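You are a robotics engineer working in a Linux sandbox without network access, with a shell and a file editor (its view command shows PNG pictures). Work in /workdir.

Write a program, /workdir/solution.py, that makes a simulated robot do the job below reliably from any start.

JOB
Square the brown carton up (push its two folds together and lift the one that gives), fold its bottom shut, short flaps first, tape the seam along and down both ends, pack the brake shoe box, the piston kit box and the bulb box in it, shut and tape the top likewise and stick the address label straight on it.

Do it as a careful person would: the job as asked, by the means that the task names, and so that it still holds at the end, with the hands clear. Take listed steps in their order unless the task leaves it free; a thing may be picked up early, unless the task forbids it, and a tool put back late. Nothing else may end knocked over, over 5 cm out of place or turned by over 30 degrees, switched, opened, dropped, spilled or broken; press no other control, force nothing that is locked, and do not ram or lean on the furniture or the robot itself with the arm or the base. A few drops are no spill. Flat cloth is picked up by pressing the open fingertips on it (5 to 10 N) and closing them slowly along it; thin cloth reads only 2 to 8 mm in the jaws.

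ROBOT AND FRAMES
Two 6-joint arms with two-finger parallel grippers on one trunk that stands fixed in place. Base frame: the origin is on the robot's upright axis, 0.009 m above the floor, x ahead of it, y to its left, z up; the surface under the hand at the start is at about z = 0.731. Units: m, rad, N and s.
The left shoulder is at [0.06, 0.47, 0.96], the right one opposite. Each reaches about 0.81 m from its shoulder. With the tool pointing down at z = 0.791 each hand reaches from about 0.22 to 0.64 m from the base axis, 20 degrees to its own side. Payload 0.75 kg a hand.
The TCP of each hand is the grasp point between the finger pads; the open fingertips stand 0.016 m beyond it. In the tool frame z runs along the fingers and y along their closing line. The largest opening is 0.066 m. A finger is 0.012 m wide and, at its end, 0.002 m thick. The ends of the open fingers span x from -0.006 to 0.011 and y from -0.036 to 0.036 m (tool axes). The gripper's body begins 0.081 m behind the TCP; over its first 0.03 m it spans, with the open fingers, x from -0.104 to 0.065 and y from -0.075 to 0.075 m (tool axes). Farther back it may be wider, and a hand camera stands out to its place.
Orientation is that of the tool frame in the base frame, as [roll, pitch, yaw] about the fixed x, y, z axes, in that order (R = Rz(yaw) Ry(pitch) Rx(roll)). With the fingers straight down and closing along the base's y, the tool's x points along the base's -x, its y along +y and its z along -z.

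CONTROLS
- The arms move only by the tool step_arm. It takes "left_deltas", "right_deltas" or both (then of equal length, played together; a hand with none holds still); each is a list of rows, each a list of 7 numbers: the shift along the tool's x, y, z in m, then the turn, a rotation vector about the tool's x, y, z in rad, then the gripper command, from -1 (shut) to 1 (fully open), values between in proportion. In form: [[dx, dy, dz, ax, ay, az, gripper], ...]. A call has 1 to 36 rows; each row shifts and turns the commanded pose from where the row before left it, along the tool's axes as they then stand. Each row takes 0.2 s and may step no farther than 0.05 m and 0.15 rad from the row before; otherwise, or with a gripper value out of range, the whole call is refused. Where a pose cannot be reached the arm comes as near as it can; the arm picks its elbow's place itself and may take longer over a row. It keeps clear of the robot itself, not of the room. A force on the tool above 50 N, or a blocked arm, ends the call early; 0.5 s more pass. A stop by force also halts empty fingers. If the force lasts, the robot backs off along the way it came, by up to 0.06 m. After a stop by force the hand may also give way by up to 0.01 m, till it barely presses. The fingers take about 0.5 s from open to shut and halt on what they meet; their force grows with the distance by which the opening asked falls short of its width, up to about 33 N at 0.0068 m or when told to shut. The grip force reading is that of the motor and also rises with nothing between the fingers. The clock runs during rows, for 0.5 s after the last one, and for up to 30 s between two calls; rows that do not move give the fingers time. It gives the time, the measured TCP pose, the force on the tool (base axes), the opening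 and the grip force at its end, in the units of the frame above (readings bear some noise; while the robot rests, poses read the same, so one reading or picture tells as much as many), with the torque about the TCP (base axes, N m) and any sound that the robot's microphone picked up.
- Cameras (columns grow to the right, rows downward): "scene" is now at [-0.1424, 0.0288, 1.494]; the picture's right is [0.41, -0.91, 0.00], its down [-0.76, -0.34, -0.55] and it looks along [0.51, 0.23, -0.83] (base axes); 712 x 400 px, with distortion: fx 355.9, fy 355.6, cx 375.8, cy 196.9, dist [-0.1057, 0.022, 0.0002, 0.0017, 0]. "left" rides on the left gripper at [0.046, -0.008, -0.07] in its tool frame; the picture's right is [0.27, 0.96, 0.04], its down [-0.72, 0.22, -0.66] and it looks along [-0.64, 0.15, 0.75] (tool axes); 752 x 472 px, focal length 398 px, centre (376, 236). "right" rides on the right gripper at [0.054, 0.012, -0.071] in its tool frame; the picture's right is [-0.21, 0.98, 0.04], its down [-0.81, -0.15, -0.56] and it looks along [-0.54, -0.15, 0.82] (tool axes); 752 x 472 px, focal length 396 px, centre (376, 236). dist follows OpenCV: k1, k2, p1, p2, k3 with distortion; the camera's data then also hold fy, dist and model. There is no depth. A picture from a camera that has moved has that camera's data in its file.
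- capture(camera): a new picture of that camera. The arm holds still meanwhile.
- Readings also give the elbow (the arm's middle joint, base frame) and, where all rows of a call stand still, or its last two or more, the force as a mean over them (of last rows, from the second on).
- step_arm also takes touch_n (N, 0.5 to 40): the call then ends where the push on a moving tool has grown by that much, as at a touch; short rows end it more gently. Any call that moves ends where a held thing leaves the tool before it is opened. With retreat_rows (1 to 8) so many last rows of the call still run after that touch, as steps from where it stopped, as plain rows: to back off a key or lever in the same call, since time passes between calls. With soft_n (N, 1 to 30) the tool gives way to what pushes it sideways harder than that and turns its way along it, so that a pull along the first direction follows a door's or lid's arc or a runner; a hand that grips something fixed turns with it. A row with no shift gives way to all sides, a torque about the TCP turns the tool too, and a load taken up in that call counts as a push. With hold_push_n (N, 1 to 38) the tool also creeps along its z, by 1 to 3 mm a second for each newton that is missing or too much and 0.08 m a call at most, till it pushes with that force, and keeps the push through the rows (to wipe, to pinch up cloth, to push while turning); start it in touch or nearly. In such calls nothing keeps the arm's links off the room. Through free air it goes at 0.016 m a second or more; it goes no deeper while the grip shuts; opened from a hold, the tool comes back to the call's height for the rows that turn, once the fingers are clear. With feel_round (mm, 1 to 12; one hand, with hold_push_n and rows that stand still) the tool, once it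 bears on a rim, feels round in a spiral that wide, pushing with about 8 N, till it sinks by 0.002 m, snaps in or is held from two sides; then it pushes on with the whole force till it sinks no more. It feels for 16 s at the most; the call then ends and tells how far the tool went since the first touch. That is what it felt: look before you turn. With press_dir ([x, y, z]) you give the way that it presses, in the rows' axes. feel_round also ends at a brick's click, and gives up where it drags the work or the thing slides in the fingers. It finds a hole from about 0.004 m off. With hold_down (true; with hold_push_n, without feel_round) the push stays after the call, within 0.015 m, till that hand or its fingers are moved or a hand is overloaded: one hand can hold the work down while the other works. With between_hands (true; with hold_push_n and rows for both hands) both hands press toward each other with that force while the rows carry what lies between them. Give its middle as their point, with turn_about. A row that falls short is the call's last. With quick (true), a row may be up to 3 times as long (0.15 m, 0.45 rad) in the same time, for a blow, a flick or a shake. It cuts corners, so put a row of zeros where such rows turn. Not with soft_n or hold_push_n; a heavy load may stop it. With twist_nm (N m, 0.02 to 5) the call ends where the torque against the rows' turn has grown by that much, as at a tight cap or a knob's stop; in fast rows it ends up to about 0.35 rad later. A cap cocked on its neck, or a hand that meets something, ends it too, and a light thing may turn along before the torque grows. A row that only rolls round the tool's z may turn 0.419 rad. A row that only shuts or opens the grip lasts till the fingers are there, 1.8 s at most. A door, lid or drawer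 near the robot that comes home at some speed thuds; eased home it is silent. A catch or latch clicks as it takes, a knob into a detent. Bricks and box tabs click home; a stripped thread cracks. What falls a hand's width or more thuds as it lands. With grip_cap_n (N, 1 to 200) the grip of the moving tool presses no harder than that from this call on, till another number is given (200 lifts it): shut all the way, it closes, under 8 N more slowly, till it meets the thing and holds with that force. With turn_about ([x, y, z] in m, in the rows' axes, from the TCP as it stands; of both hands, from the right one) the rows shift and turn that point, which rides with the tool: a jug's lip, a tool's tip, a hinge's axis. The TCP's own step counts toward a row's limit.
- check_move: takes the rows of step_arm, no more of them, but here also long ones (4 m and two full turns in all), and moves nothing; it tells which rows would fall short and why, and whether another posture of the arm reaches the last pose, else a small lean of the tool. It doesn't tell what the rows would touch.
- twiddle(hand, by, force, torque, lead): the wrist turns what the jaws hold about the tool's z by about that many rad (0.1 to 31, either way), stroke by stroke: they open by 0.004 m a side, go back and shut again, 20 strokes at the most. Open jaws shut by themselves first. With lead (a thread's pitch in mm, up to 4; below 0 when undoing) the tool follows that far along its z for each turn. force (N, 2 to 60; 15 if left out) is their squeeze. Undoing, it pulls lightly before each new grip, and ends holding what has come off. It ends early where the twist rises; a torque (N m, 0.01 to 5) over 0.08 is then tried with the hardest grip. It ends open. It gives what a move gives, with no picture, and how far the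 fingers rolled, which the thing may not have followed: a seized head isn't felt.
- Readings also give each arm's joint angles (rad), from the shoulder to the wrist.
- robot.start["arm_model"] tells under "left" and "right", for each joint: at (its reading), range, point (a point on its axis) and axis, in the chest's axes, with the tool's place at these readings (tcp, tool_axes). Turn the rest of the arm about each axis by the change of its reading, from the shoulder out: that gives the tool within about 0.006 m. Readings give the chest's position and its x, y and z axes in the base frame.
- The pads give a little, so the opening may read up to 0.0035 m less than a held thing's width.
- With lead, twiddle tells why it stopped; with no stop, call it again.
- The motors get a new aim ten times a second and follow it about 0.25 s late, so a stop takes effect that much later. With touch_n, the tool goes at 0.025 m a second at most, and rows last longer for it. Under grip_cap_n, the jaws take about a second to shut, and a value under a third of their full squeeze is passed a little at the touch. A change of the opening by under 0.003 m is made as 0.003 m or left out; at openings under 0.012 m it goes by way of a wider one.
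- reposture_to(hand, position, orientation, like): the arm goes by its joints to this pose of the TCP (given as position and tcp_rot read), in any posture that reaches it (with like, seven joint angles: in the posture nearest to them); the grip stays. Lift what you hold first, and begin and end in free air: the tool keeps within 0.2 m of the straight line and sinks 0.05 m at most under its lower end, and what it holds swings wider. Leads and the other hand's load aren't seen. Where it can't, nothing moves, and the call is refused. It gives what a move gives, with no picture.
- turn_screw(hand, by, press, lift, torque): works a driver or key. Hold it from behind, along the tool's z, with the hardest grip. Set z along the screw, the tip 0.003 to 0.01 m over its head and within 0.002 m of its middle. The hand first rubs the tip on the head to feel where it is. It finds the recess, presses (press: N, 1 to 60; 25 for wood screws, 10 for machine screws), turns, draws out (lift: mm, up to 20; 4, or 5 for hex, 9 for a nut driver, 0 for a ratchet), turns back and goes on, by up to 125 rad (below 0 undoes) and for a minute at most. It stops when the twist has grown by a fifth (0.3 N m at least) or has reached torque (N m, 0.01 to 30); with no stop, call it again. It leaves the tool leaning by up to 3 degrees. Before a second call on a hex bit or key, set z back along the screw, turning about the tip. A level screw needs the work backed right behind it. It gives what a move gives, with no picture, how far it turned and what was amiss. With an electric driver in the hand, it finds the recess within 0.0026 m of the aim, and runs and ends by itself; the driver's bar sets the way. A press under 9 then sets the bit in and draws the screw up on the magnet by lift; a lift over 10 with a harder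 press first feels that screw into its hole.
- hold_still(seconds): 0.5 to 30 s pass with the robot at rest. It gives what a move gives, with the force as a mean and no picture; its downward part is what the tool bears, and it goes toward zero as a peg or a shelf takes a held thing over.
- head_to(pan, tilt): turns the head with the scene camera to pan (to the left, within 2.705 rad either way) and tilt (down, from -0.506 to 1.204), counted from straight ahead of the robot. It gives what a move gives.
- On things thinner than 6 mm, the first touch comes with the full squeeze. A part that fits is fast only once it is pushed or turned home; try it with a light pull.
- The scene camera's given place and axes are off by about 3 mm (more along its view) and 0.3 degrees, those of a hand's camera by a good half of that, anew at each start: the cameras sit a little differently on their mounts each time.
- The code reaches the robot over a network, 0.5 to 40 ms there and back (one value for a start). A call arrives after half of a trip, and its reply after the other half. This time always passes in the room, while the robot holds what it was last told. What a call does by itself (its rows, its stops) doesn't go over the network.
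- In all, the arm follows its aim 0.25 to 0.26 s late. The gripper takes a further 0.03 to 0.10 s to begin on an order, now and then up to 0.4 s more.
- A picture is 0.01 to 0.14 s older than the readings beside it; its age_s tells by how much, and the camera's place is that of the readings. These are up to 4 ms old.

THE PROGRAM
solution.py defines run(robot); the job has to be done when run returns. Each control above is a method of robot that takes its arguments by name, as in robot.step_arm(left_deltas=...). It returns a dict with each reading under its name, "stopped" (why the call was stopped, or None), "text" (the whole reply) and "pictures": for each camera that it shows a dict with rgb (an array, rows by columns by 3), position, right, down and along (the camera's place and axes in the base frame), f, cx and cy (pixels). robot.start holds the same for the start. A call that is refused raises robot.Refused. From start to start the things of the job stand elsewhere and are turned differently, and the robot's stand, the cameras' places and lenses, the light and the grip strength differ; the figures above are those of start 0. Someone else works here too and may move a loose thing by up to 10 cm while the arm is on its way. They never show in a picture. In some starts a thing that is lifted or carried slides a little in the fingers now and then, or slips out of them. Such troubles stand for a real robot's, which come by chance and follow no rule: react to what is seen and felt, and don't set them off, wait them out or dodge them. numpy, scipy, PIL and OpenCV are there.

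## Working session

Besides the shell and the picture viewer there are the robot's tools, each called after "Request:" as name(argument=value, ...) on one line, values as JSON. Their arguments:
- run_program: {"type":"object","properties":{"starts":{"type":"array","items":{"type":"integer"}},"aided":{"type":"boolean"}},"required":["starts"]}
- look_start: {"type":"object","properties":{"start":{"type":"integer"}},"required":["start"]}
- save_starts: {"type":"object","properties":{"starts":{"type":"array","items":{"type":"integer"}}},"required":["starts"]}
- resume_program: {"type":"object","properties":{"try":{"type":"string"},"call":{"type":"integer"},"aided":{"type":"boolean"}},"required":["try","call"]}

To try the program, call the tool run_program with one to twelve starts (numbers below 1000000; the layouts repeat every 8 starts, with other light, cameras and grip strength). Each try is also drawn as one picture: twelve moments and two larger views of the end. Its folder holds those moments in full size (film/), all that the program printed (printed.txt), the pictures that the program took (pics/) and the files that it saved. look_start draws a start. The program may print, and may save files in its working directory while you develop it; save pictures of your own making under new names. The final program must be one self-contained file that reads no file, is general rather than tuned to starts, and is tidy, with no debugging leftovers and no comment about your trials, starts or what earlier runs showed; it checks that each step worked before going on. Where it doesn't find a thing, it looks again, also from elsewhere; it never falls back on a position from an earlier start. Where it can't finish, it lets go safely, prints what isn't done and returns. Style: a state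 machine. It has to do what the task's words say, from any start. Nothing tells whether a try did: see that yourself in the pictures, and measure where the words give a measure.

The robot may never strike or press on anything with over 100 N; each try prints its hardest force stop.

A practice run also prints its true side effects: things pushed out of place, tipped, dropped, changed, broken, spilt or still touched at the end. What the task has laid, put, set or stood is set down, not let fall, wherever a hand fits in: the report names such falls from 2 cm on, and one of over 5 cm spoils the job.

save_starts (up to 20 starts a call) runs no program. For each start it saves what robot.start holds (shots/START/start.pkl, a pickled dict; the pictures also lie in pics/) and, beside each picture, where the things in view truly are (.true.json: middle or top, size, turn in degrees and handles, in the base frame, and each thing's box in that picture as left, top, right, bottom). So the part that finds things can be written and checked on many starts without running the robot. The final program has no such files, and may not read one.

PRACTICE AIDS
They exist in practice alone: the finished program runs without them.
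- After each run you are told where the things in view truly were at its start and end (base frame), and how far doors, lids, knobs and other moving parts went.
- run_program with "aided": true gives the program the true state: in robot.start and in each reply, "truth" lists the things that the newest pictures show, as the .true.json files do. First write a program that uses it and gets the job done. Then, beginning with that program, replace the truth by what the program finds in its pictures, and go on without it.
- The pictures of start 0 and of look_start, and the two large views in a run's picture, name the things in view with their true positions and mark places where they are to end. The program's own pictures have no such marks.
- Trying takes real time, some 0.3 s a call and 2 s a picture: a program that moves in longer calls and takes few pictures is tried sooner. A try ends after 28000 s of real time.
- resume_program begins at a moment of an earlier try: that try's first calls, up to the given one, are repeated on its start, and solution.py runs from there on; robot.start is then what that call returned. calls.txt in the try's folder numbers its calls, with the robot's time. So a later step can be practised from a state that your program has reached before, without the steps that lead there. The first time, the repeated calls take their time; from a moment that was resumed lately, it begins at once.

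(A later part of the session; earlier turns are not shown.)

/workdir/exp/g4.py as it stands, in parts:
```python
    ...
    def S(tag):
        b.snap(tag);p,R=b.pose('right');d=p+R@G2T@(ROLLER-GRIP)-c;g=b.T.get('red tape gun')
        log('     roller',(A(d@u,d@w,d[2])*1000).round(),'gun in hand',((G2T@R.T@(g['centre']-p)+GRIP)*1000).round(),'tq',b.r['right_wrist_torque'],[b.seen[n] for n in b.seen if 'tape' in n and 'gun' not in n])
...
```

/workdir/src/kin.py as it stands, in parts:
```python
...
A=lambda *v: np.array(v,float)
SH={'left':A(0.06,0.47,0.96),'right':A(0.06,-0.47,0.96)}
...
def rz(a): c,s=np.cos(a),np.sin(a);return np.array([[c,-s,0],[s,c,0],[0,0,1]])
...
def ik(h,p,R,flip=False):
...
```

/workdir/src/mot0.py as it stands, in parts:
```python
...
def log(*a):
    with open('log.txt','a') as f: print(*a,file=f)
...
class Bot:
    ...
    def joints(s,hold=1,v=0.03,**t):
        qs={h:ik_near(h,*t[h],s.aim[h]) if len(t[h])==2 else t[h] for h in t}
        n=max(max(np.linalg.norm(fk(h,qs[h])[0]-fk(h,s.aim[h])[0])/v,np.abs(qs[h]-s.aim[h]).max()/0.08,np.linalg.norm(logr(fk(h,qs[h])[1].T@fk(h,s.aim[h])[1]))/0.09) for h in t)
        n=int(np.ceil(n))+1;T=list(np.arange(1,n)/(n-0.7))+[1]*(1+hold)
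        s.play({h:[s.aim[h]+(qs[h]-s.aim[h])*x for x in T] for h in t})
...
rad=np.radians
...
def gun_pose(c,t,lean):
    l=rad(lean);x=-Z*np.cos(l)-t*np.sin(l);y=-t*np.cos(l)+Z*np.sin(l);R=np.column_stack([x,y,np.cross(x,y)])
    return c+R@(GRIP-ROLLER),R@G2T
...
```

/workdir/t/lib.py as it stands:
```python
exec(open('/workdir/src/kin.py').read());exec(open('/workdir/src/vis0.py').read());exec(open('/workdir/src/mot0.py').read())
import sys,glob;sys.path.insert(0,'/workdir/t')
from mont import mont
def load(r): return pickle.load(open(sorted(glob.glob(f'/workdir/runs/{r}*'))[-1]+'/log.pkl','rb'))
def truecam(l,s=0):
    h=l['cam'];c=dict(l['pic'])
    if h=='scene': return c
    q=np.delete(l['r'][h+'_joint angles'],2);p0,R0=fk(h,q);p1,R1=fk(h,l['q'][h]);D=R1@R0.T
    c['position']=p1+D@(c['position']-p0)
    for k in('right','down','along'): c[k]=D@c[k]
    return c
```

View /workdir/t/a.png

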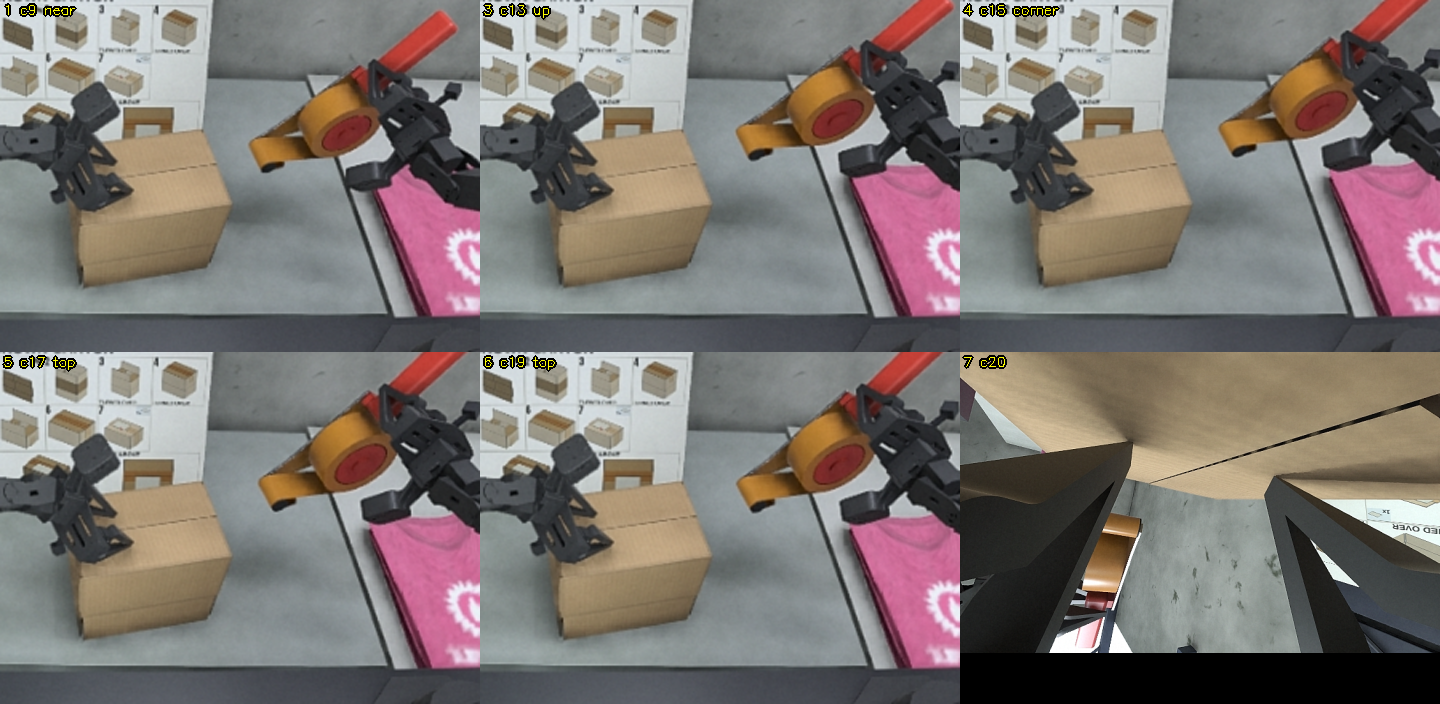

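```bash
cd /workdir; ls; cat exp/g4.py; cat src/mot0.py
```

```text
__pycache__
exp
mk
pics
runs
shots
solution.py
src
start0
t
START=3
WATCH=['brown carton']
def main(b):
    b.g['left']=0.75;b.g['right']=-1
    u=rz(rad(-79))[:,0];w=np.cross(Z,u);c=A(0.3785,-0.088,0.9115)
    def G(a,z,lean): return dict(right=gun_pose(c+u*a+Z*z,-u,lean))
    def S(tag):
        b.snap(tag);p,R=b.pose('right');d=p+R@G2T@(ROLLER-GRIP)-c;g=b.T.get('red tape gun')
        log('     roller',(A(d@u,d@w,d[2])*1000).round(),'gun in hand',((G2T@R.T@(g['centre']-p)+GRIP)*1000).round(),'tq',b.r['right_wrist_torque'],[b.seen[n] for n in b.seen if 'tape' in n and 'gun' not in n])
    b.joints(**G(0.19,0.03,-35));S('pre')
    b.line(**G(0.14,-0.055,-35));b.fine(**G(0.14,-0.055,-35));S('near')
    b.line(**G(0.118,-0.055,-35),v=0.004,free=False,hold=4);S('press')
    b.line(**G(0.118,-0.01,-35),v=0.005,free=False);S('up')
    sweep(b,lambda s:G(0.112+0.006*np.cos(s*1.57),-0.006+0.008*np.sin(s*1.57),-35+10*s),8);S('corner')
    b.line(**G(0.08,0.002,-20),v=0.005,free=False);S('top')
    b.line(**G(0.03,0.002,-20),v=0.005,free=False);S('top');b.shot('left')
DEAD=A(0.0025,0.015,0.007,0.003,0.004,0.003)
DEVOFF={0:[[0.32,0,-0.45,-0.54,1.11,-2.83],[-1.31,-0.1,-0.1,3.11,0.6,-1.52]],3:[[0.56,-0.14,0.57,-0.97,-1.76,-2.38],[0.9,-0.33,0.94,-0.86,-3.14,3.08]]}
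Z=A(0,0,1)
def log(*a):
    with open('log.txt','a') as f: print(*a,file=f)
def ik_near(h,p,R,q0):
    best=None
    for f in (False,True):
        q=ik(h,p,R,f)
        if q is None: raise ValueError(f'out of reach {h} {p}')
        c=np.abs(q-q0).sum()+20*(np.maximum(QLO-q,0)+np.maximum(q-QHI,0)).sum()
        if best is None or c<best[0]: best=(c,q)
    return best[1]
def interp(a,b,t): return a[0]+(b[0]-a[0])*t,a[1]@rv(logr(a[1].T@b[1])*t)
class Bot:
    def __init__(s,robot,off):
        s.off={h:np.radians(o) for h,o in zip(SH,off)}
        s.robot=robot;s.take(robot.start);s.lead={h:np.zeros(6) for h in SH};s.g={h:1.0 if s.r[h+'_gripper_width']>0.06 else -1.0 for h in SH};s.log=[];s.ncall=0
        s.aim={h:s.q[h].copy() for h in SH};s.T={};s.goal={}
    def take(s,r):
        s.r=r;s.q={h:np.delete(r[h+'_joint angles'],2)+s.off[h] for h in SH}
    def pose(s,h): return fk(h,s.q[h])
    def play(s,paths,free=True,grips=None,**kw):
        rows={};fine={h:[] for h in paths};gr={h:[] for h in grips or {}};last=dict(s.aim)
        for i in range(len(next(iter(paths.values())))):
            n=1
            for h,Q in paths.items():
                a,c=fk(h,last[h]),fk(h,Q[i]);n=max(n,int(np.ceil(max(np.linalg.norm(c[0]-a[0])/0.031,np.linalg.norm(logr(a[1].T@c[1]))/0.1))))
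            for h,Q in paths.items():
                fine[h]+=[last[h]+(Q[i]-last[h])*k/n for k in range(1,n+1)];last[h]=Q[i]
                if h in gr: gr[h]+=[grips[h][i]]*n
        paths,grips=fine,gr
        for h,Q in paths.items():
            lead=s.lead[h];prev=s.aim[h];P=fk(h,prev+lead-s.off[h]);out=[]
            for i,q in enumerate(Q):
                d=q-prev;prev=q
                lead=np.clip(lead+d*DEAD/0.001,-DEAD,DEAD)
                N=fk(h,q+lead-s.off[h])
                if grips and h in grips: s.g[h]=grips[h][i]
                out.append([*map(float,P[1].T@(N[0]-P[0])),*map(float,logr(P[1].T@N[1])),float(s.g[h])]);P=N
            rows[h]=out;s.lead[h]=lead;s.aim[h]=q;s.goal[h]=fk(h,q)[0]
        n=len(out)
        for i in range(0,n,36):
            s.take(s.robot.step_arm(**{h+'_deltas':rows[h][i:i+36] for h in rows},**kw));s.ncall+=1
            if s.r['stopped']: log('STOP',s.r['stopped']);break
        ex=[l for l in s.r['text'].split('\n') if not any(k in l for k in('time_s','_position','tcp_rot','_force','mean force','torque:','gripper_w','joint angles','elbow:','chest','head pan','joints allow','stops so','stopped in'))]
        if ex: log('   note',ex)
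        for h in rows:
            if free or s.r['stopped']: s.aim[h]=s.q[h].copy()
            if s.r['stopped']: s.lead[h]=np.zeros(6)
    def joints(s,hold=1,v=0.03,**t):
        qs={h:ik_near(h,*t[h],s.aim[h]) if len(t[h])==2 else t[h] for h in t}
        n=max(max(np.linalg.norm(fk(h,qs[h])[0]-fk(h,s.aim[h])[0])/v,np.abs(qs[h]-s.aim[h]).max()/0.08,np.linalg.norm(logr(fk(h,qs[h])[1].T@fk(h,s.aim[h])[1]))/0.09) for h in t)
        n=int(np.ceil(n))+1;T=list(np.arange(1,n)/(n-0.7))+[1]*(1+hold)
        s.play({h:[s.aim[h]+(qs[h]-s.aim[h])*x for x in T] for h in t})
    def path(s,free=True,grips=None,kw={},**t):
        Q={}
        for h,P in t.items():
            q=s.aim[h];Q[h]=[]
            for p,R in P: q=ik_near(h,p,R,q);Q[h].append(q)
        s.play(Q,free,grips,**kw)
    def line(s,v=0.02,w=0.08,hold=1,free=True,kw={},**t):
        a={h:fk(h,s.aim[h]) for h in t}
        n=int(np.ceil(max(max(np.linalg.norm(t[h][0]-a[h][0])/v,np.linalg.norm(logr(t[h][1].T@a[h][1]))/w,1) for h in t)))
        s.path(free,kw=kw,**{h:[interp(a[h],t[h],min(1,i/n)) for i in range(1,n+1+hold)] for h in t})
    def fine(s,tol=0.0012,**t):
        for i in range(4):
            t={h:P for h,P in t.items() if np.linalg.norm(s.pose(h)[0]-P[0])>tol}
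            if not t: break
            s.line(**t)
    def grip(s,n=4,kw={},**g):
        s.g.update(g);s.play({h:[s.aim[h]]*n for h in g},False,**kw)
    def head(s,pan,tilt): s.take(s.robot.head_to(pan=pan,tilt=tilt));s.ncall+=1
    def state(s,tag=''):
        I=lambda v:','.join(str(int(round(x))) for x in v)
        return ' '.join([str(s.ncall),tag]+[f"{h[0]}({I(s.pose(h)[0]*1000)}) e({I((s.pose(h)[0]-s.goal[h])*1000)}) F({I(s.r[h+'_force'])}) w{s.r[h+'_gripper_width']*1000:.0f}" for h in SH if h in s.goal])
    def shot(s,cam,tag=''):
        c=s.robot.capture(camera=cam);p=c['pictures'][cam];s.ncall+=1
        s.log.append(dict(cam=cam,tag=tag,pic=p,q=dict(s.q),r={k:v for k,v in s.r.items() if k!='pictures'},truth=c.get('truth'),n=s.ncall))
        s.seen={t['name'].replace('brown carton ',''):t for t in c.get('truth') or []};s.T.update(s.seen)
        return p
    def snap(s,tag='',cam='scene'):
        s.shot(cam,tag);T=s.seen
        log(s.state(tag),'|',*['sq=%.1f'%(180-t['now'] if 'back' in n else t['now']) for n,t in T.items() if 'wall' in n][:1],*sorted(f"{''.join(w[0] for w in n.split()[1::-1])}={t['now']:.0f}" for n,t in T.items() if 'flap' in n and abs(t['now'])>1),*[f"{n[:3]}{T[n]['centre']}{T[n].get('yaw','')}/{T[n].get('tilt','')}".replace(' ','') for n in WATCH if n in T]);s.goal={}
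    def save(s): pickle.dump(s.log,open('log.pkl','wb'))
PARK={'left':(A(0.35,0.45,1.08),DOWN),'right':(A(0.3,-0.55,1.08),DOWN)}
def run(robot):
    import traceback
    b=Bot(robot,DEVOFF[START])
    try: main(b)
    except Exception: print(traceback.format_exc()[-600:])
    b.save()
rad=np.radians
def tip(p,R,y=0.0,x=0.0): return p-R@A(x,y,0.016),R
WATCH=['brown carton']
GRIP=A(-0.045,-0.017,-0.004);ROLLER=A(0.141,-0.05,0);G2T=np.diag([-1.0,1,-1])
def gun_pose(c,t,lean):
    l=rad(lean);x=-Z*np.cos(l)-t*np.sin(l);y=-t*np.cos(l)+Z*np.sin(l);R=np.column_stack([x,y,np.cross(x,y)])
    return c+R@(GRIP-ROLLER),R@G2T
def clamp(c,yaw,roll,t,d):
    u=rz(rad(yaw))[:,0];e=rv(u*rad(roll))@Z;t=rad(t);out={}
    for h in SH:
        n=-SG[h]*u;out[h]=tip(c-n*(0.114+d),frame_x(n*np.cos(t)-e*np.sin(t),-e*np.cos(t)-n*np.sin(t)),x=0.004-0.007*np.clip(t/0.1,-1,1))
    return out
def sweep(b,f,n,free=False,hold=1):
    P=[f(min(1,i/n)) for i in range(1,n+1+hold)];b.path(free,**{h:[p[h] for p in P] for h in P[0]})
def mix(a,c,s): return [x+(y-x)*s for x,y in zip(a,c)]
def sweepg(b,h,f,n):
    P=[f(min(1,i/n)) for i in range(1,n+2)];b.path(False,grips={h:[p[1]/0.033-1 for p in P]},**{h:[p[0] for p in P]})
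CAMP={'left':A(0.046,-0.008,-0.07),'right':A(0.054,0.012,-0.071)}
CAMR={'left':np.array([[0.27,0.96,0.04],[-0.72,0.22,-0.66],[-0.64,0.15,0.75]]).T,'right':np.array([[-0.21,0.98,0.04],[-0.81,-0.15,-0.56],[-0.54,-0.15,0.82]]).T}
def view(h,target,R,d): return target-R@(CAMP[h]+unit(CAMR[h][:,2])*d),R
```

```bash
cd /workdir; cat src/kin.py; cat src/vis0.py; cat t/dry.py; cat t/hand.py; cat t/v.py
```

```text
import numpy as np, cv2, pickle, time
from scipy.spatial.transform import Rotation as Rot
np.set_printoptions(precision=4,suppress=True,linewidth=200)
A=lambda *v: np.array(v,float)
SH={'left':A(0.06,0.47,0.96),'right':A(0.06,-0.47,0.96)}
SG={'left':-1.0,'right':1.0}
L1,L2,L3,OFF=0.30586,0.3,0.19974,0.196
QLO=A(-3.054,-1.815,0.035,-3.054,-1.8326,-3.054);QHI=A(3.054,1.2217,3.1067,3.054,2.199,3.054)
def unit(v): 
    v=np.asarray(v,float);return v/np.linalg.norm(v)
def rx(a): c,s=np.cos(a),np.sin(a);return np.array([[1,0,0],[0,c,-s],[0,s,c]])
def ry(a): c,s=np.cos(a),np.sin(a);return np.array([[c,0,s],[0,1,0],[-s,0,c]])
def rz(a): c,s=np.cos(a),np.sin(a);return np.array([[c,-s,0],[s,c,0],[0,0,1]])
def rv(v): return Rot.from_rotvec(v).as_matrix()
def logr(R): return Rot.from_matrix(R).as_rotvec()
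def fk(h,q,full=False):
    s=SG[h];B=rz(s*q[0])
    e=SH[h]+B@A(np.sin(q[1]+OFF),0,np.cos(q[1]+OFF))*L1
    F=B@ry(q[1]+q[2]);w=e+F[:,2]*L2
    R=F@rz(s*q[3])@ry(q[4])@rz(s*q[5]);p=w+R[:,2]*L3
    return (p,R,e,w) if full else (p,R)
def ik(h,p,R,flip=False):
    s=SG[h];w=p-R[:,2]*L3-SH[h]
    hd=np.arctan2(w[1],w[0]);r=np.hypot(w[0],w[1]);d=np.linalg.norm(w)
    c=(d*d-L1*L1-L2*L2)/(2*L1*L2)
    if abs(c)>1: return None
    b=np.arccos(c);a=np.arctan2(r,w[2])-np.arctan2(L2*np.sin(b),L1+L2*np.cos(b))
    M=(rz(hd)@ry(a+b)).T@R
    t=np.arccos(np.clip(M[2,2],-1,1));u=np.arctan2(M[1,2],M[0,2]);v=np.arctan2(M[2,1],-M[2,0])
    if flip: t=-t;u-=np.copysign(np.pi,u);v-=np.copysign(np.pi,v)
    return A(s*hd,a-OFF,b+OFF,s*u,t,s*v)
def frame(z,y):
    z=unit(z);y=np.asarray(y,float);y=unit(y-z*(y@z));return np.column_stack([np.cross(y,z),y,z])
def frame_x(z,x):
    z=unit(z);x=np.asarray(x,float);x=unit(x-z*(x@z));return np.column_stack([x,np.cross(z,x),z])
DOWN=frame([0,0,-1],[0,1,0])
def jac(h,q):
    s=SG[h];p,R,e,w=fk(h,q,True);B=rz(s*q[0]);F=B@ry(q[1]+q[2]);G=F@rz(s*q[3])
    ax=[A(0,0,s),B[:,1],B[:,1],s*F[:,2],G[:,1],s*R[:,2]];pt=[SH[h],SH[h],e,w,w,w]
    return np.array([np.r_[np.cross(a,p-o),a] for a,o in zip(ax,pt)]).T
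def cam_axes(c): return np.array([c['right'],c['down'],c['along']])
def project(c,P):
    X=(np.atleast_2d(P)-c['position'])@cam_axes(c).T
    z=np.maximum(X[:,2],1e-3);x,y=X[:,0]/z,X[:,1]/z
    if 'dist' in c:
        k1,k2,p1,p2,k3=c['dist'];r=np.minimum(x*x+y*y,3.0);k=1+r*(k1+r*(k2+r*k3))
        x,y=x*k+2*p1*x*y+p2*(r+2*x*x),y*k+p1*(r+2*y*y)+2*p2*x*y
    return np.c_[c['f']*x+c['cx'],c.get('fy',c['f'])*y+c['cy']]
def rays(c,uv):
    uv=np.atleast_2d(uv).astype(float)
    x0,y0=(uv[:,0]-c['cx'])/c['f'],(uv[:,1]-c['cy'])/c.get('fy',c['f']);x,y=x0,y0
    if 'dist' in c:
        k1,k2,p1,p2,k3=c['dist']
        for _ in range(12):
            r=x*x+y*y;k=1+r*(k1+r*(k2+r*k3))
    return np.c_[x,y,np.ones(len(x))]@cam_axes(c)
def on_plane(c,uv,z):
    d=rays(c,uv);return c['position']+d*((z-c['position'][2])/d[:,2])[:,None]
from scipy.optimize import least_squares
from scipy.ndimage import map_coordinates
CUBE=np.array([[a,b,c] for a in(-1,1) for b in(-1,1) for c in(-1,1)],float)
def slab(o,R,lo,hi):
    lo,hi=np.array(lo,float),np.array(hi,float)
    return o+((lo+hi)/2+CUBE*(hi-lo)/2)@R.T
def outline(cam,parts,step=4.0):
    """samples on the outline of a union of convex parts: vertex pairs, weights, outward normals"""
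    hulls=[];I=[];J=[];T=[];N=[];U=[];K=[];base=0
    for k,V in enumerate(parts):
        if ((V-cam['position'])@cam['along']).min()<0.01: base+=len(V);continue
        uv=project(cam,V);ix=cv2.convexHull(uv.astype(np.float32),returnPoints=False).ravel()
        a,b=uv[ix],uv[np.roll(ix,-1)];d=b-a;L=np.linalg.norm(d,axis=1)+1e-9;n=np.c_[d[:,1],-d[:,0]]/L[:,None]
        n*=np.sign(((a+b)/2-uv.mean(0))[L.argmax()]@n[L.argmax()])
        hulls.append((n[L>1e-3],(n*a).sum(1)[L>1e-3]))
        for e in np.nonzero(L>1.5)[0]:
            m=int(min(80,max(1,L[e]/step)));t=(np.arange(m)+.5)/m
            I.append(np.full(m,base+ix[e]));J.append(np.full(m,base+ix[(e+1)%len(ix)]));T.append(t);N.append(np.tile(n[e],(m,1)))
        base+=len(V)
    if not I: return None
    I,J,T,N=map(np.concatenate,(I,J,T,N));V=np.vstack(parts);U=project(cam,V[I]+(V[J]-V[I])*T[:,None])
    H,W=cam['rgb'].shape[:2];ok=(U[:,0]>3)&(U[:,0]<W-4)&(U[:,1]>3)&(U[:,1]<H-4)
    for off in (0.4,2.5):
        for n,c in hulls: ok&=((U+N*off)@n.T-c).max(1)>0
    return I[ok],J[ok],T[ok],N[ok],U[ok]
def seek(img,blind,U,N,reach,contrast):
    s=np.arange(-reach-3,reach+3.01,0.5);P=U[:,None]+N[:,None]*s[None,:,None]
    xy=[P[...,1]-0.5,P[...,0]-0.5]
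    v=map_coordinates(img,xy,order=1,mode='nearest');b=map_coordinates(blind,xy,order=0,cval=1)
    g=sum(v[:,6-k:len(s)-6-k]-v[:,6+k:len(s)-6+k] for k in (1,2,3,4))/4
    hid=sum(b[:,6+k:len(s)-6+k] for k in range(-6,7))>0
    d=s[6:-6];sc=np.where(hid,0,np.minimum(g,contrast*3)+0.2*g)*(1-0.4*(d/reach)**2)
    k=np.clip(sc.argmax(1),1,len(d)-2);r=np.arange(len(U))
    for _ in range(4): k=np.clip(k+(g[r,k+1]>g[r,k]).astype(int)-(g[r,k-1]>g[r,k]),1,len(d)-2)
    a,m,c=g[r,k-1],g[r,k],g[r,k+1]
    return d[k]+0.25*np.clip((a-c)/np.minimum(a-2*m+c,-1e-9),-1,1),(m>contrast)&~hid[r,k]
CL,CW,CH,TH,FL=0.22,0.15,0.101,0.004,0.075
def carton_parts(o,R,sq,bot=(0,0,0,0),top=(0,0,0,0),g=(0.1265,0.1215,0.002,0.003)):
    """o: middle of front wall's inner face; R: x toward the right wall, y inward, z to the top. order front,right,back,left"""
    w=A(np.cos(sq),np.sin(sq),0)*CW;a=A(-CL/2,0,0);b=-a;C=[a,b,b+w,a+w];out=[]
    for i in range(4):
        p,q=C[i],C[(i+1)%4];n=np.linalg.norm(q-p);x=(q-p)/n;M=R@np.column_stack([x,A(-x[1],x[0],0),A(0,0,1)]);p=o+R@p
        hh=CH/2-TH*(i%2);out.append(slab(p,M,(0,-TH,-hh),(n,0,hh)))
        for s,ang in((-1,bot[i]),(1,top[i])):
            out.append(slab(p+M[:,2]*s*hh-M[:,1]*TH/2,M@rx(-s*ang),(g[2+i%2],-TH/2,0),(n-g[2+i%2],TH/2,s*(g[i%2]-hh))))
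    return out
# offline kinematic dry run of solution.py: dry.py START | dry.py run_dir shot_index
import sys,os,json,pickle,glob
ns={};exec(compile(open('/workdir/solution.py').read(),'/workdir/solution.py','exec'),ns);exec(open('/workdir/src/kin.py').read())
class Mock:
    class Refused(Exception): pass
    def __init__(s,a):
        if len(a)==1:
            s.start=pickle.load(open(f'/workdir/shots/{a[0]}/start.pkl','rb'))
            s.truth=[t for f in glob.glob(f'/workdir/shots/{a[0]}/pics/*.true.json') for t in json.load(open(f))['things']]
        else:
            run=sorted(glob.glob('/workdir/runs/'+a[0]+'*'))[-1];l=pickle.load(open(run+'/log.pkl','rb'))[int(a[1])]
            s.start=dict(l["r"]);s.truth=[dict(t,now=90) if "now" in t else t for t in l["truth"]];s.start['pictures']=pickle.load(open('/workdir/shots/0/start.pkl','rb'))['pictures']
        s.start['truth']=s.truth;s.q={h:np.delete(s.start[h+'_joint angles'],2) for h in SH};s.g={h:s.start[h+'_gripper_width'] for h in SH};s.n=0
    def rep(s):
        r=dict(s.start);s.n+=1;r['stopped']=None
        for h in SH: r[h+'_joint angles']=list(np.insert(s.q[h],2,0));r[h+'_gripper_width']=s.g[h]
        return r
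    def step_arm(s,**k):
        for h in SH:
            p,R=fk(h,s.q[h]);rows=k.get(h+'_deltas',[]);assert len(rows)<=36
            for i,r in enumerate(rows):
                if np.linalg.norm(r[:3])>0.05 or np.linalg.norm(r[3:6])>0.15: print('call',s.n+1,h,'row too long',i,np.round(r,3))
                p=p+R@r[:3];R=R@rv(r[3:6]);q=min((ik(h,p,R,f) for f in(0,1)),key=lambda q:np.abs(q-s.q[h]).sum())
                if (q<QLO).any() or (q>QHI).any() or np.abs(q-s.q[h]).max()>0.35: print('call',s.n+1,h,'limit/jump',i,q)
                s.q[h]=q;s.g[h]=0.033*(r[6]+1)
        return s.rep()
    def __getattr__(s,n): return lambda **k:s.rep()
os.makedirs('/tmp/dry',exist_ok=True);os.chdir('/tmp/dry')
if os.path.exists('log.txt'): os.remove('log.txt')
m=Mock(sys.argv[1:]);ns['run'](m);print('dry done',m.n)
exec(open('/workdir/t/lib.py').read())
import itertools
def hand_parts(op):
    P={}
    for s in (1,-1):
        V=[]
        for z,x0,x1,t in((16,-2,10,2),(-30,-17,24,20),(-52,-25,30,24),(-79,-17,24,24)):
            V+=[(x,s*(op*500+y),z) for x in(x0,x1) for y in(0,t)]
        P['f+' if s>0 else 'f-']=np.array(V)/1000
    bx=lambda lo,hi: slab(np.zeros(3),np.eye(3),lo,hi)/1000
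    P['rail']=bx((-17,-75,-104),(24,75,-79));P['cam']=bx((24,-18,-95),(65,22,-73));P['wrist']=bx((-38,-27,-215),(27,27,-95))
    P['block']=np.array([(x,y,z) for x,z in((-100,-98),(-117,-126),(-74,-146),(-60,-120),(-38,-120),(-38,-140)) for y in(-25,25)])/1000
    return P
from scipy.spatial import ConvexHull
def dense(V,step=0.004):
    H=ConvexHull(V);out=[]
    for a,b,c in V[H.simplices]:
        n=int(max(np.linalg.norm(b-a),np.linalg.norm(c-a),np.linalg.norm(c-b))/step)+1
        out+=[a+(b-a)*i/n+(c-a)*j/n for i in range(n+1) for j in range(n+1-i)]
    out=np.array(out);_,i=np.unique(np.round(out/step*2).astype(int),axis=0,return_index=True);return np.vstack([V,out[i]])
_c={}
def hand_pts(pose,op):
    k=round(op,3)
    if k not in _c: _c[k]={n:dense(V) for n,V in hand_parts(op).items()}
    return {n:pose[0]+V@pose[1].T for n,V in _c[k].items()}
def sdf(B,P):
    c=B.mean(0);E=np.array([B[4]-B[0],B[2]-B[0],B[1]-B[0]]);n=np.linalg.norm(E,axis=1);q=np.abs((P-c)@(E/n[:,None]).T)-n/2
    return (np.linalg.norm(np.maximum(q,0),axis=1)+np.minimum(q.max(1),0)).min()
def panels(c,u,ang):
    w=np.cross(Z,u);P=carton_parts(c-w*0.075-Z*0.0505,np.column_stack([u,w,Z]),np.pi/2,top=rad(ang))
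    return {n+k:P[3*i+j] for i,n in enumerate('NRFL') for k,j in(('wall',0),('flap',2))}
def margin(h,P):
    best=-99
    for f in(0,1):
        q=ik(h,*P,f)
        if q is not None: best=max(best,np.degrees(min((q-QLO).min(),(QHI-q).min())))
    return best
def pathmargin(h,Ps):
    out=[]
    for f in(0,1):
        Q=[ik(h,*P,f) for P in Ps]
        if any(q is None for q in Q): return [-99,-99]
        Q=np.unwrap(np.array(Q),axis=0);out.append(int(np.degrees(min((Q-QLO).min(),(QHI-Q).min(),np.abs(Q[:,4]).min()))))
    return out
# view shots of the newest (or given) run: v.py [run] sel crop scale cols
import sys,glob,pickle,os,cv2,numpy as np,argparse
sys.path.insert(0,'/workdir/t')
from mont import mont
ap=argparse.ArgumentParser();ap.add_argument('-r');ap.add_argument('-i');ap.add_argument('-c');ap.add_argument('-s',type=float,default=1);ap.add_argument('-n',type=int,default=3);ap.add_argument('-l',action='store_true');ap.add_argument('-cam')
a=ap.parse_args()
run=sorted(glob.glob('/workdir/runs/*'+(a.r or '')+'*'),key=os.path.getmtime)[-1]
if a.l and os.path.exists(run+'/log.txt'): print(open(run+'/log.txt').read())
L=list(enumerate(pickle.load(open(run+'/log.pkl','rb'))))
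if a.cam: L=[l for l in L if l[1]['cam'] in a.cam]
if a.i: L=eval(f'L[{a.i}]') if ':' in a.i else [L[int(i)] for i in a.i.split(',')]
ims=[];size=None
for k,l in L:
    im=l['pic']['rgb'];im=(cv2.imdecode(im,1) if im.ndim==1 else im)[...,::-1].copy()
    if a.c:
        x,y,w,h=map(int,a.c.split(','))
        if l['cam']=='scene': im=im[y:y+h,x:x+w]
        size=(int(w*a.s),int(h*a.s))
    s=a.s if size is None else min(size[0]/im.shape[1],size[1]/im.shape[0])
    im=cv2.resize(im,None,fx=s,fy=s,interpolation=cv2.INTER_CUBIC if s>1 else cv2.INTER_AREA)
    for c,t in(((0,0,0),3),((0,255,255),1)): cv2.putText(im,f"{k} c{l.get('n')} {l['tag']}",(3,14),0,0.45,c,t)
    ims.append(im)
mont(ims,'/workdir/t/a.png',a.n)
```

```bash
cd /workdir; cat t/lib.py; cat > /tmp/a.py <<'E'
exec(open('/workdir/t/hand.py').read())
L=pickle.load(open(sorted(glob.glob('/workdir/runs/042*'))[-1]+'/log.pkl','rb'))
print({h:np.degrees(L[-1]['q'][h]).round() for h in SH})
u=rz(rad(-79))[:,0];w=np.cross(Z,u);c=A(0.3785,-0.088,0.9115)
def G(a,z,lean): return gun_pose(c+u*a+Z*z,-u,lean)
for a in[(0.19,0.03,-35),(0.14,-0.055,-35),(0.118,-0.01,-35),(0.112,0,-20),(0.03,0,-20),(0,0,0),(-0.05,0,20),(-0.11,0,48),(-0.12,-0.05,55),(-0.12,-0.05,70)]:
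    P=G(*a);print(a,P[0].round(3),[None if ik('right',*P,f) is None else np.degrees(ik('right',*P,f)).round() for f in(0,1)])
E
python3 /tmp/a.py; python3 t/v.py -r 043 -c 230,20,400,300 -s 1.2 -i=0:6
```

```text
exec(open('/workdir/src/kin.py').read());exec(open('/workdir/src/vis0.py').read());exec(open('/workdir/src/mot0.py').read())
import sys,glob;sys.path.insert(0,'/workdir/t')
from mont import mont
def load(r): return pickle.load(open(sorted(glob.glob(f'/workdir/runs/{r}*'))[-1]+'/log.pkl','rb'))
def truecam(l,s=0):
    h=l['cam'];c=dict(l['pic'])
    if h=='scene': return c
    q=np.delete(l['r'][h+'_joint angles'],2);p0,R0=fk(h,q);p1,R1=fk(h,l['q'][h]);D=R1@R0.T
    c['position']=p1+D@(c['position']-p0)
    for k in('right','down','along'): c[k]=D@c[k]
    return c
{'left': array([ 56.,  26.,  95.,  48.,  13., -55.]), 'right': array([15., 12., 85., -0., 83., 21.])}
(0.19, 0.03, -35) [ 0.444 -0.405  1.075] [array([  8., -19., 148., 175.,  39.,  39.]), array([   8.,  -19.,  148.,   -5.,  -39., -141.])]
(0.14, -0.055, -35) [ 0.435 -0.356  0.99 ] [array([  23.,    1.,  153., -167.,   65.,   29.]), array([  23.,    1.,  153.,   13.,  -65., -151.])]
(0.118, -0.01, -35) [ 0.43  -0.334  1.035] [array([  29.,  -10.,  150., -157.,   53.,   20.]), array([  29.,  -10.,  150.,   23.,  -53., -160.])]
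(0.112, 0, -20) [ 0.422 -0.29   1.075] [array([  41.,  -14.,  143., -138.,   48.,  -11.]), array([ 41., -14., 143.,  42., -48., 169.])]
(0.03, 0, -20) [ 0.406 -0.21   1.075] [array([  56.,   -5.,  134., -122.,   57.,  -21.]), array([ 56.,  -5., 134.,  58., -57., 159.])]
(0, 0, 0) [ 0.389 -0.12   1.098] [array([  67.,    5.,  117., -109.,   62.,  -54.]), array([ 67.,   5., 117.,  71., -62., 126.])]
(-0.05, 0, 20) [ 0.367 -0.006  1.098] [array([  75.,   21.,   92., -101.,   67.,  -84.]), array([ 75.,  21.,  92.,  79., -67.,  96.])]
(-0.11, 0, 48) [0.339 0.135 1.06 ] [array([  82.,   53.,   44.,  -92.,   71., -131.]), array([ 82.,  53.,  44.,  88., -71.,  49.])]
(-0.12, -0.05, 55) [0.334 0.162 0.995] [array([  83.,   67.,   28.,  -92.,   72., -140.]), array([ 83.,  67.,  28.,  88., -72.,  40.])]
(-0.12, -0.05, 70) [0.328 0.191 0.956] [None, None]
```

View /workdir/t/a.png

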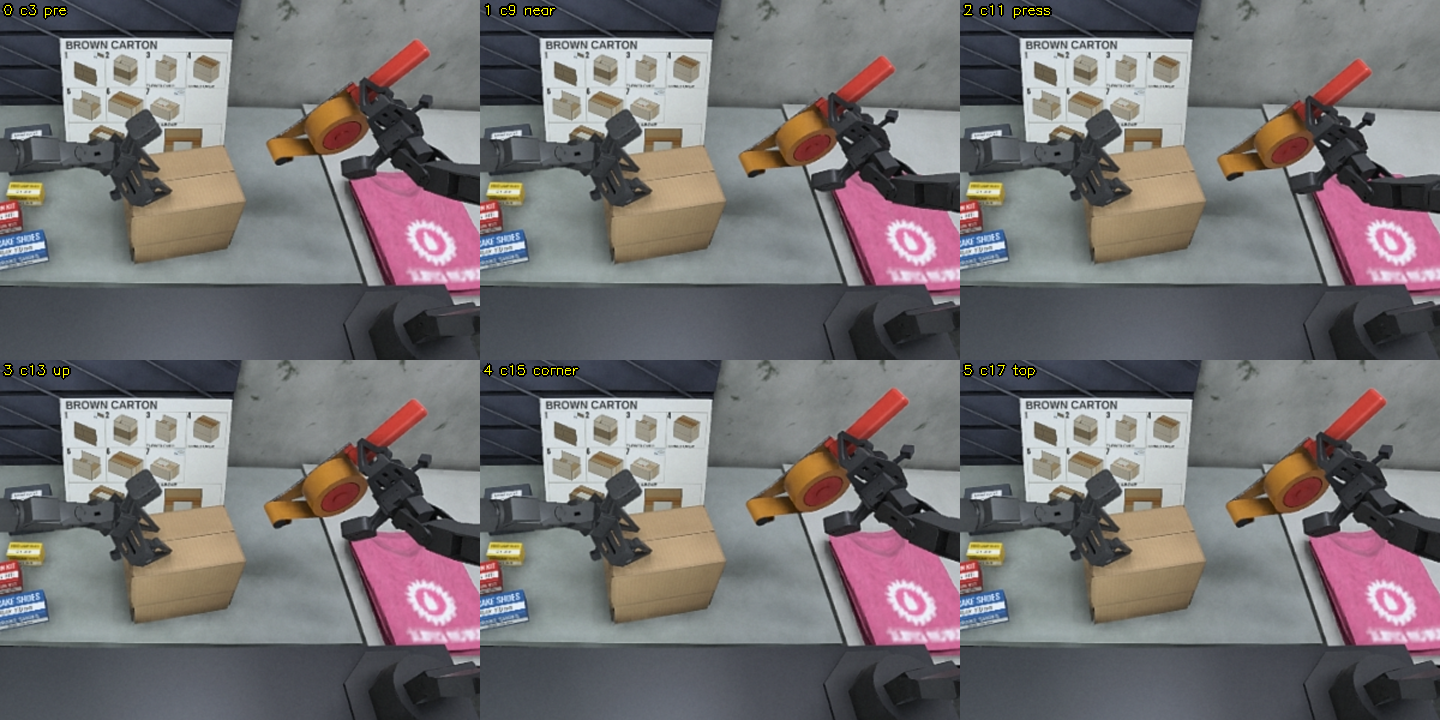

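```bash
cd /workdir; python3 - <<'E'
s=open('exp/g4.py').read()
s=s.replace("b.joints(**G(0.19,0.03,-35));S('pre')","b.joints(right=rad(A(25,-14,135,-90,50,10)));b.joints(**G(0.15,0.03,-25));S('pre')")
s=s.replace("-35)","-30)").replace("-35+10*s","-30+10*s")
open('exp/g4.py','w').write(s)
E
./mk exp/g4.py; python3 t/dry.py 042 -1; cat /tmp/dry/log.txt | cut -c1-150
```

```text
dry done 20
3 pre r(432,-341,1096) e(0,0,-1) F(1,0,-10) w0 | sq=90.0 bb=90 bf=90 bl=90 br=90 tf=90 tl=90 bro[0.302,-0.099,0.859]-79.0/90
     roller [151.   0.  29.] gun in hand [ 19.  41. -76.] tq [-0.03, 0.16, -0.04] []
9 near r(434,-346,991) e(2,-2,-10) F(1,0,-10) w0 | sq=90.0 bb=90 bf=90 bl=90 br=90 tf=90 tl=90 bro[0.302,-0.099,0.859]-79.0/90
     roller [142.  -1. -65.] gun in hand [-76. -11. -74.] tq [-0.03, 0.16, -0.04] []
11 press r(429,-320,1017) e(1,2,16) F(1,0,-10) w0 | sq=90.0 bb=90 bf=90 bl=90 br=90 tf=90 tl=90 bro[0.302,-0.099,0.859]-79.0/90
     roller [115.   7. -37.] gun in hand [-63.  27. -74.] tq [-0.03, 0.16, -0.04] []
13 up r(428,-321,1061) e(0,2,15) F(1,0,-10) w0 | sq=90.0 bb=90 bf=90 bl=90 br=90 tf=90 tl=90 bro[0.302,-0.099,0.859]-79.0/90
     roller [115.   4.   6.] gun in hand [-25.  49. -74.] tq [-0.03, 0.16, -0.04] []
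15 corner r(423,-288,1085) e(1,2,8) F(1,0,-10) w0 | sq=90.0 bb=90 bf=90 bl=90 br=90 tf=90 tl=90 bro[0.302,-0.099,0.859]-79.0/90
     roller [109.   4.  10.] gun in hand [ -4.  83. -73.] tq [-0.03, 0.16, -0.04] []
17 top r(417,-256,1082) e(1,3,5) F(1,0,-10) w0 | sq=90.0 bb=90 bf=90 bl=90 br=90 tf=90 tl=90 bro[0.302,-0.099,0.859]-79.0/90
     roller [78.  4.  7.] gun in hand [-18. 113. -73.] tq [-0.03, 0.16, -0.04] []
19 top r(407,-206,1082) e(1,3,5) F(1,0,-10) w0 | sq=90.0 bb=90 bf=90 bl=90 br=90 tf=90 tl=90 bro[0.302,-0.099,0.859]-79.0/90
     roller [27.  3.  6.] gun in hand [-35. 160. -74.] tq [-0.03, 0.16, -0.04] []
```

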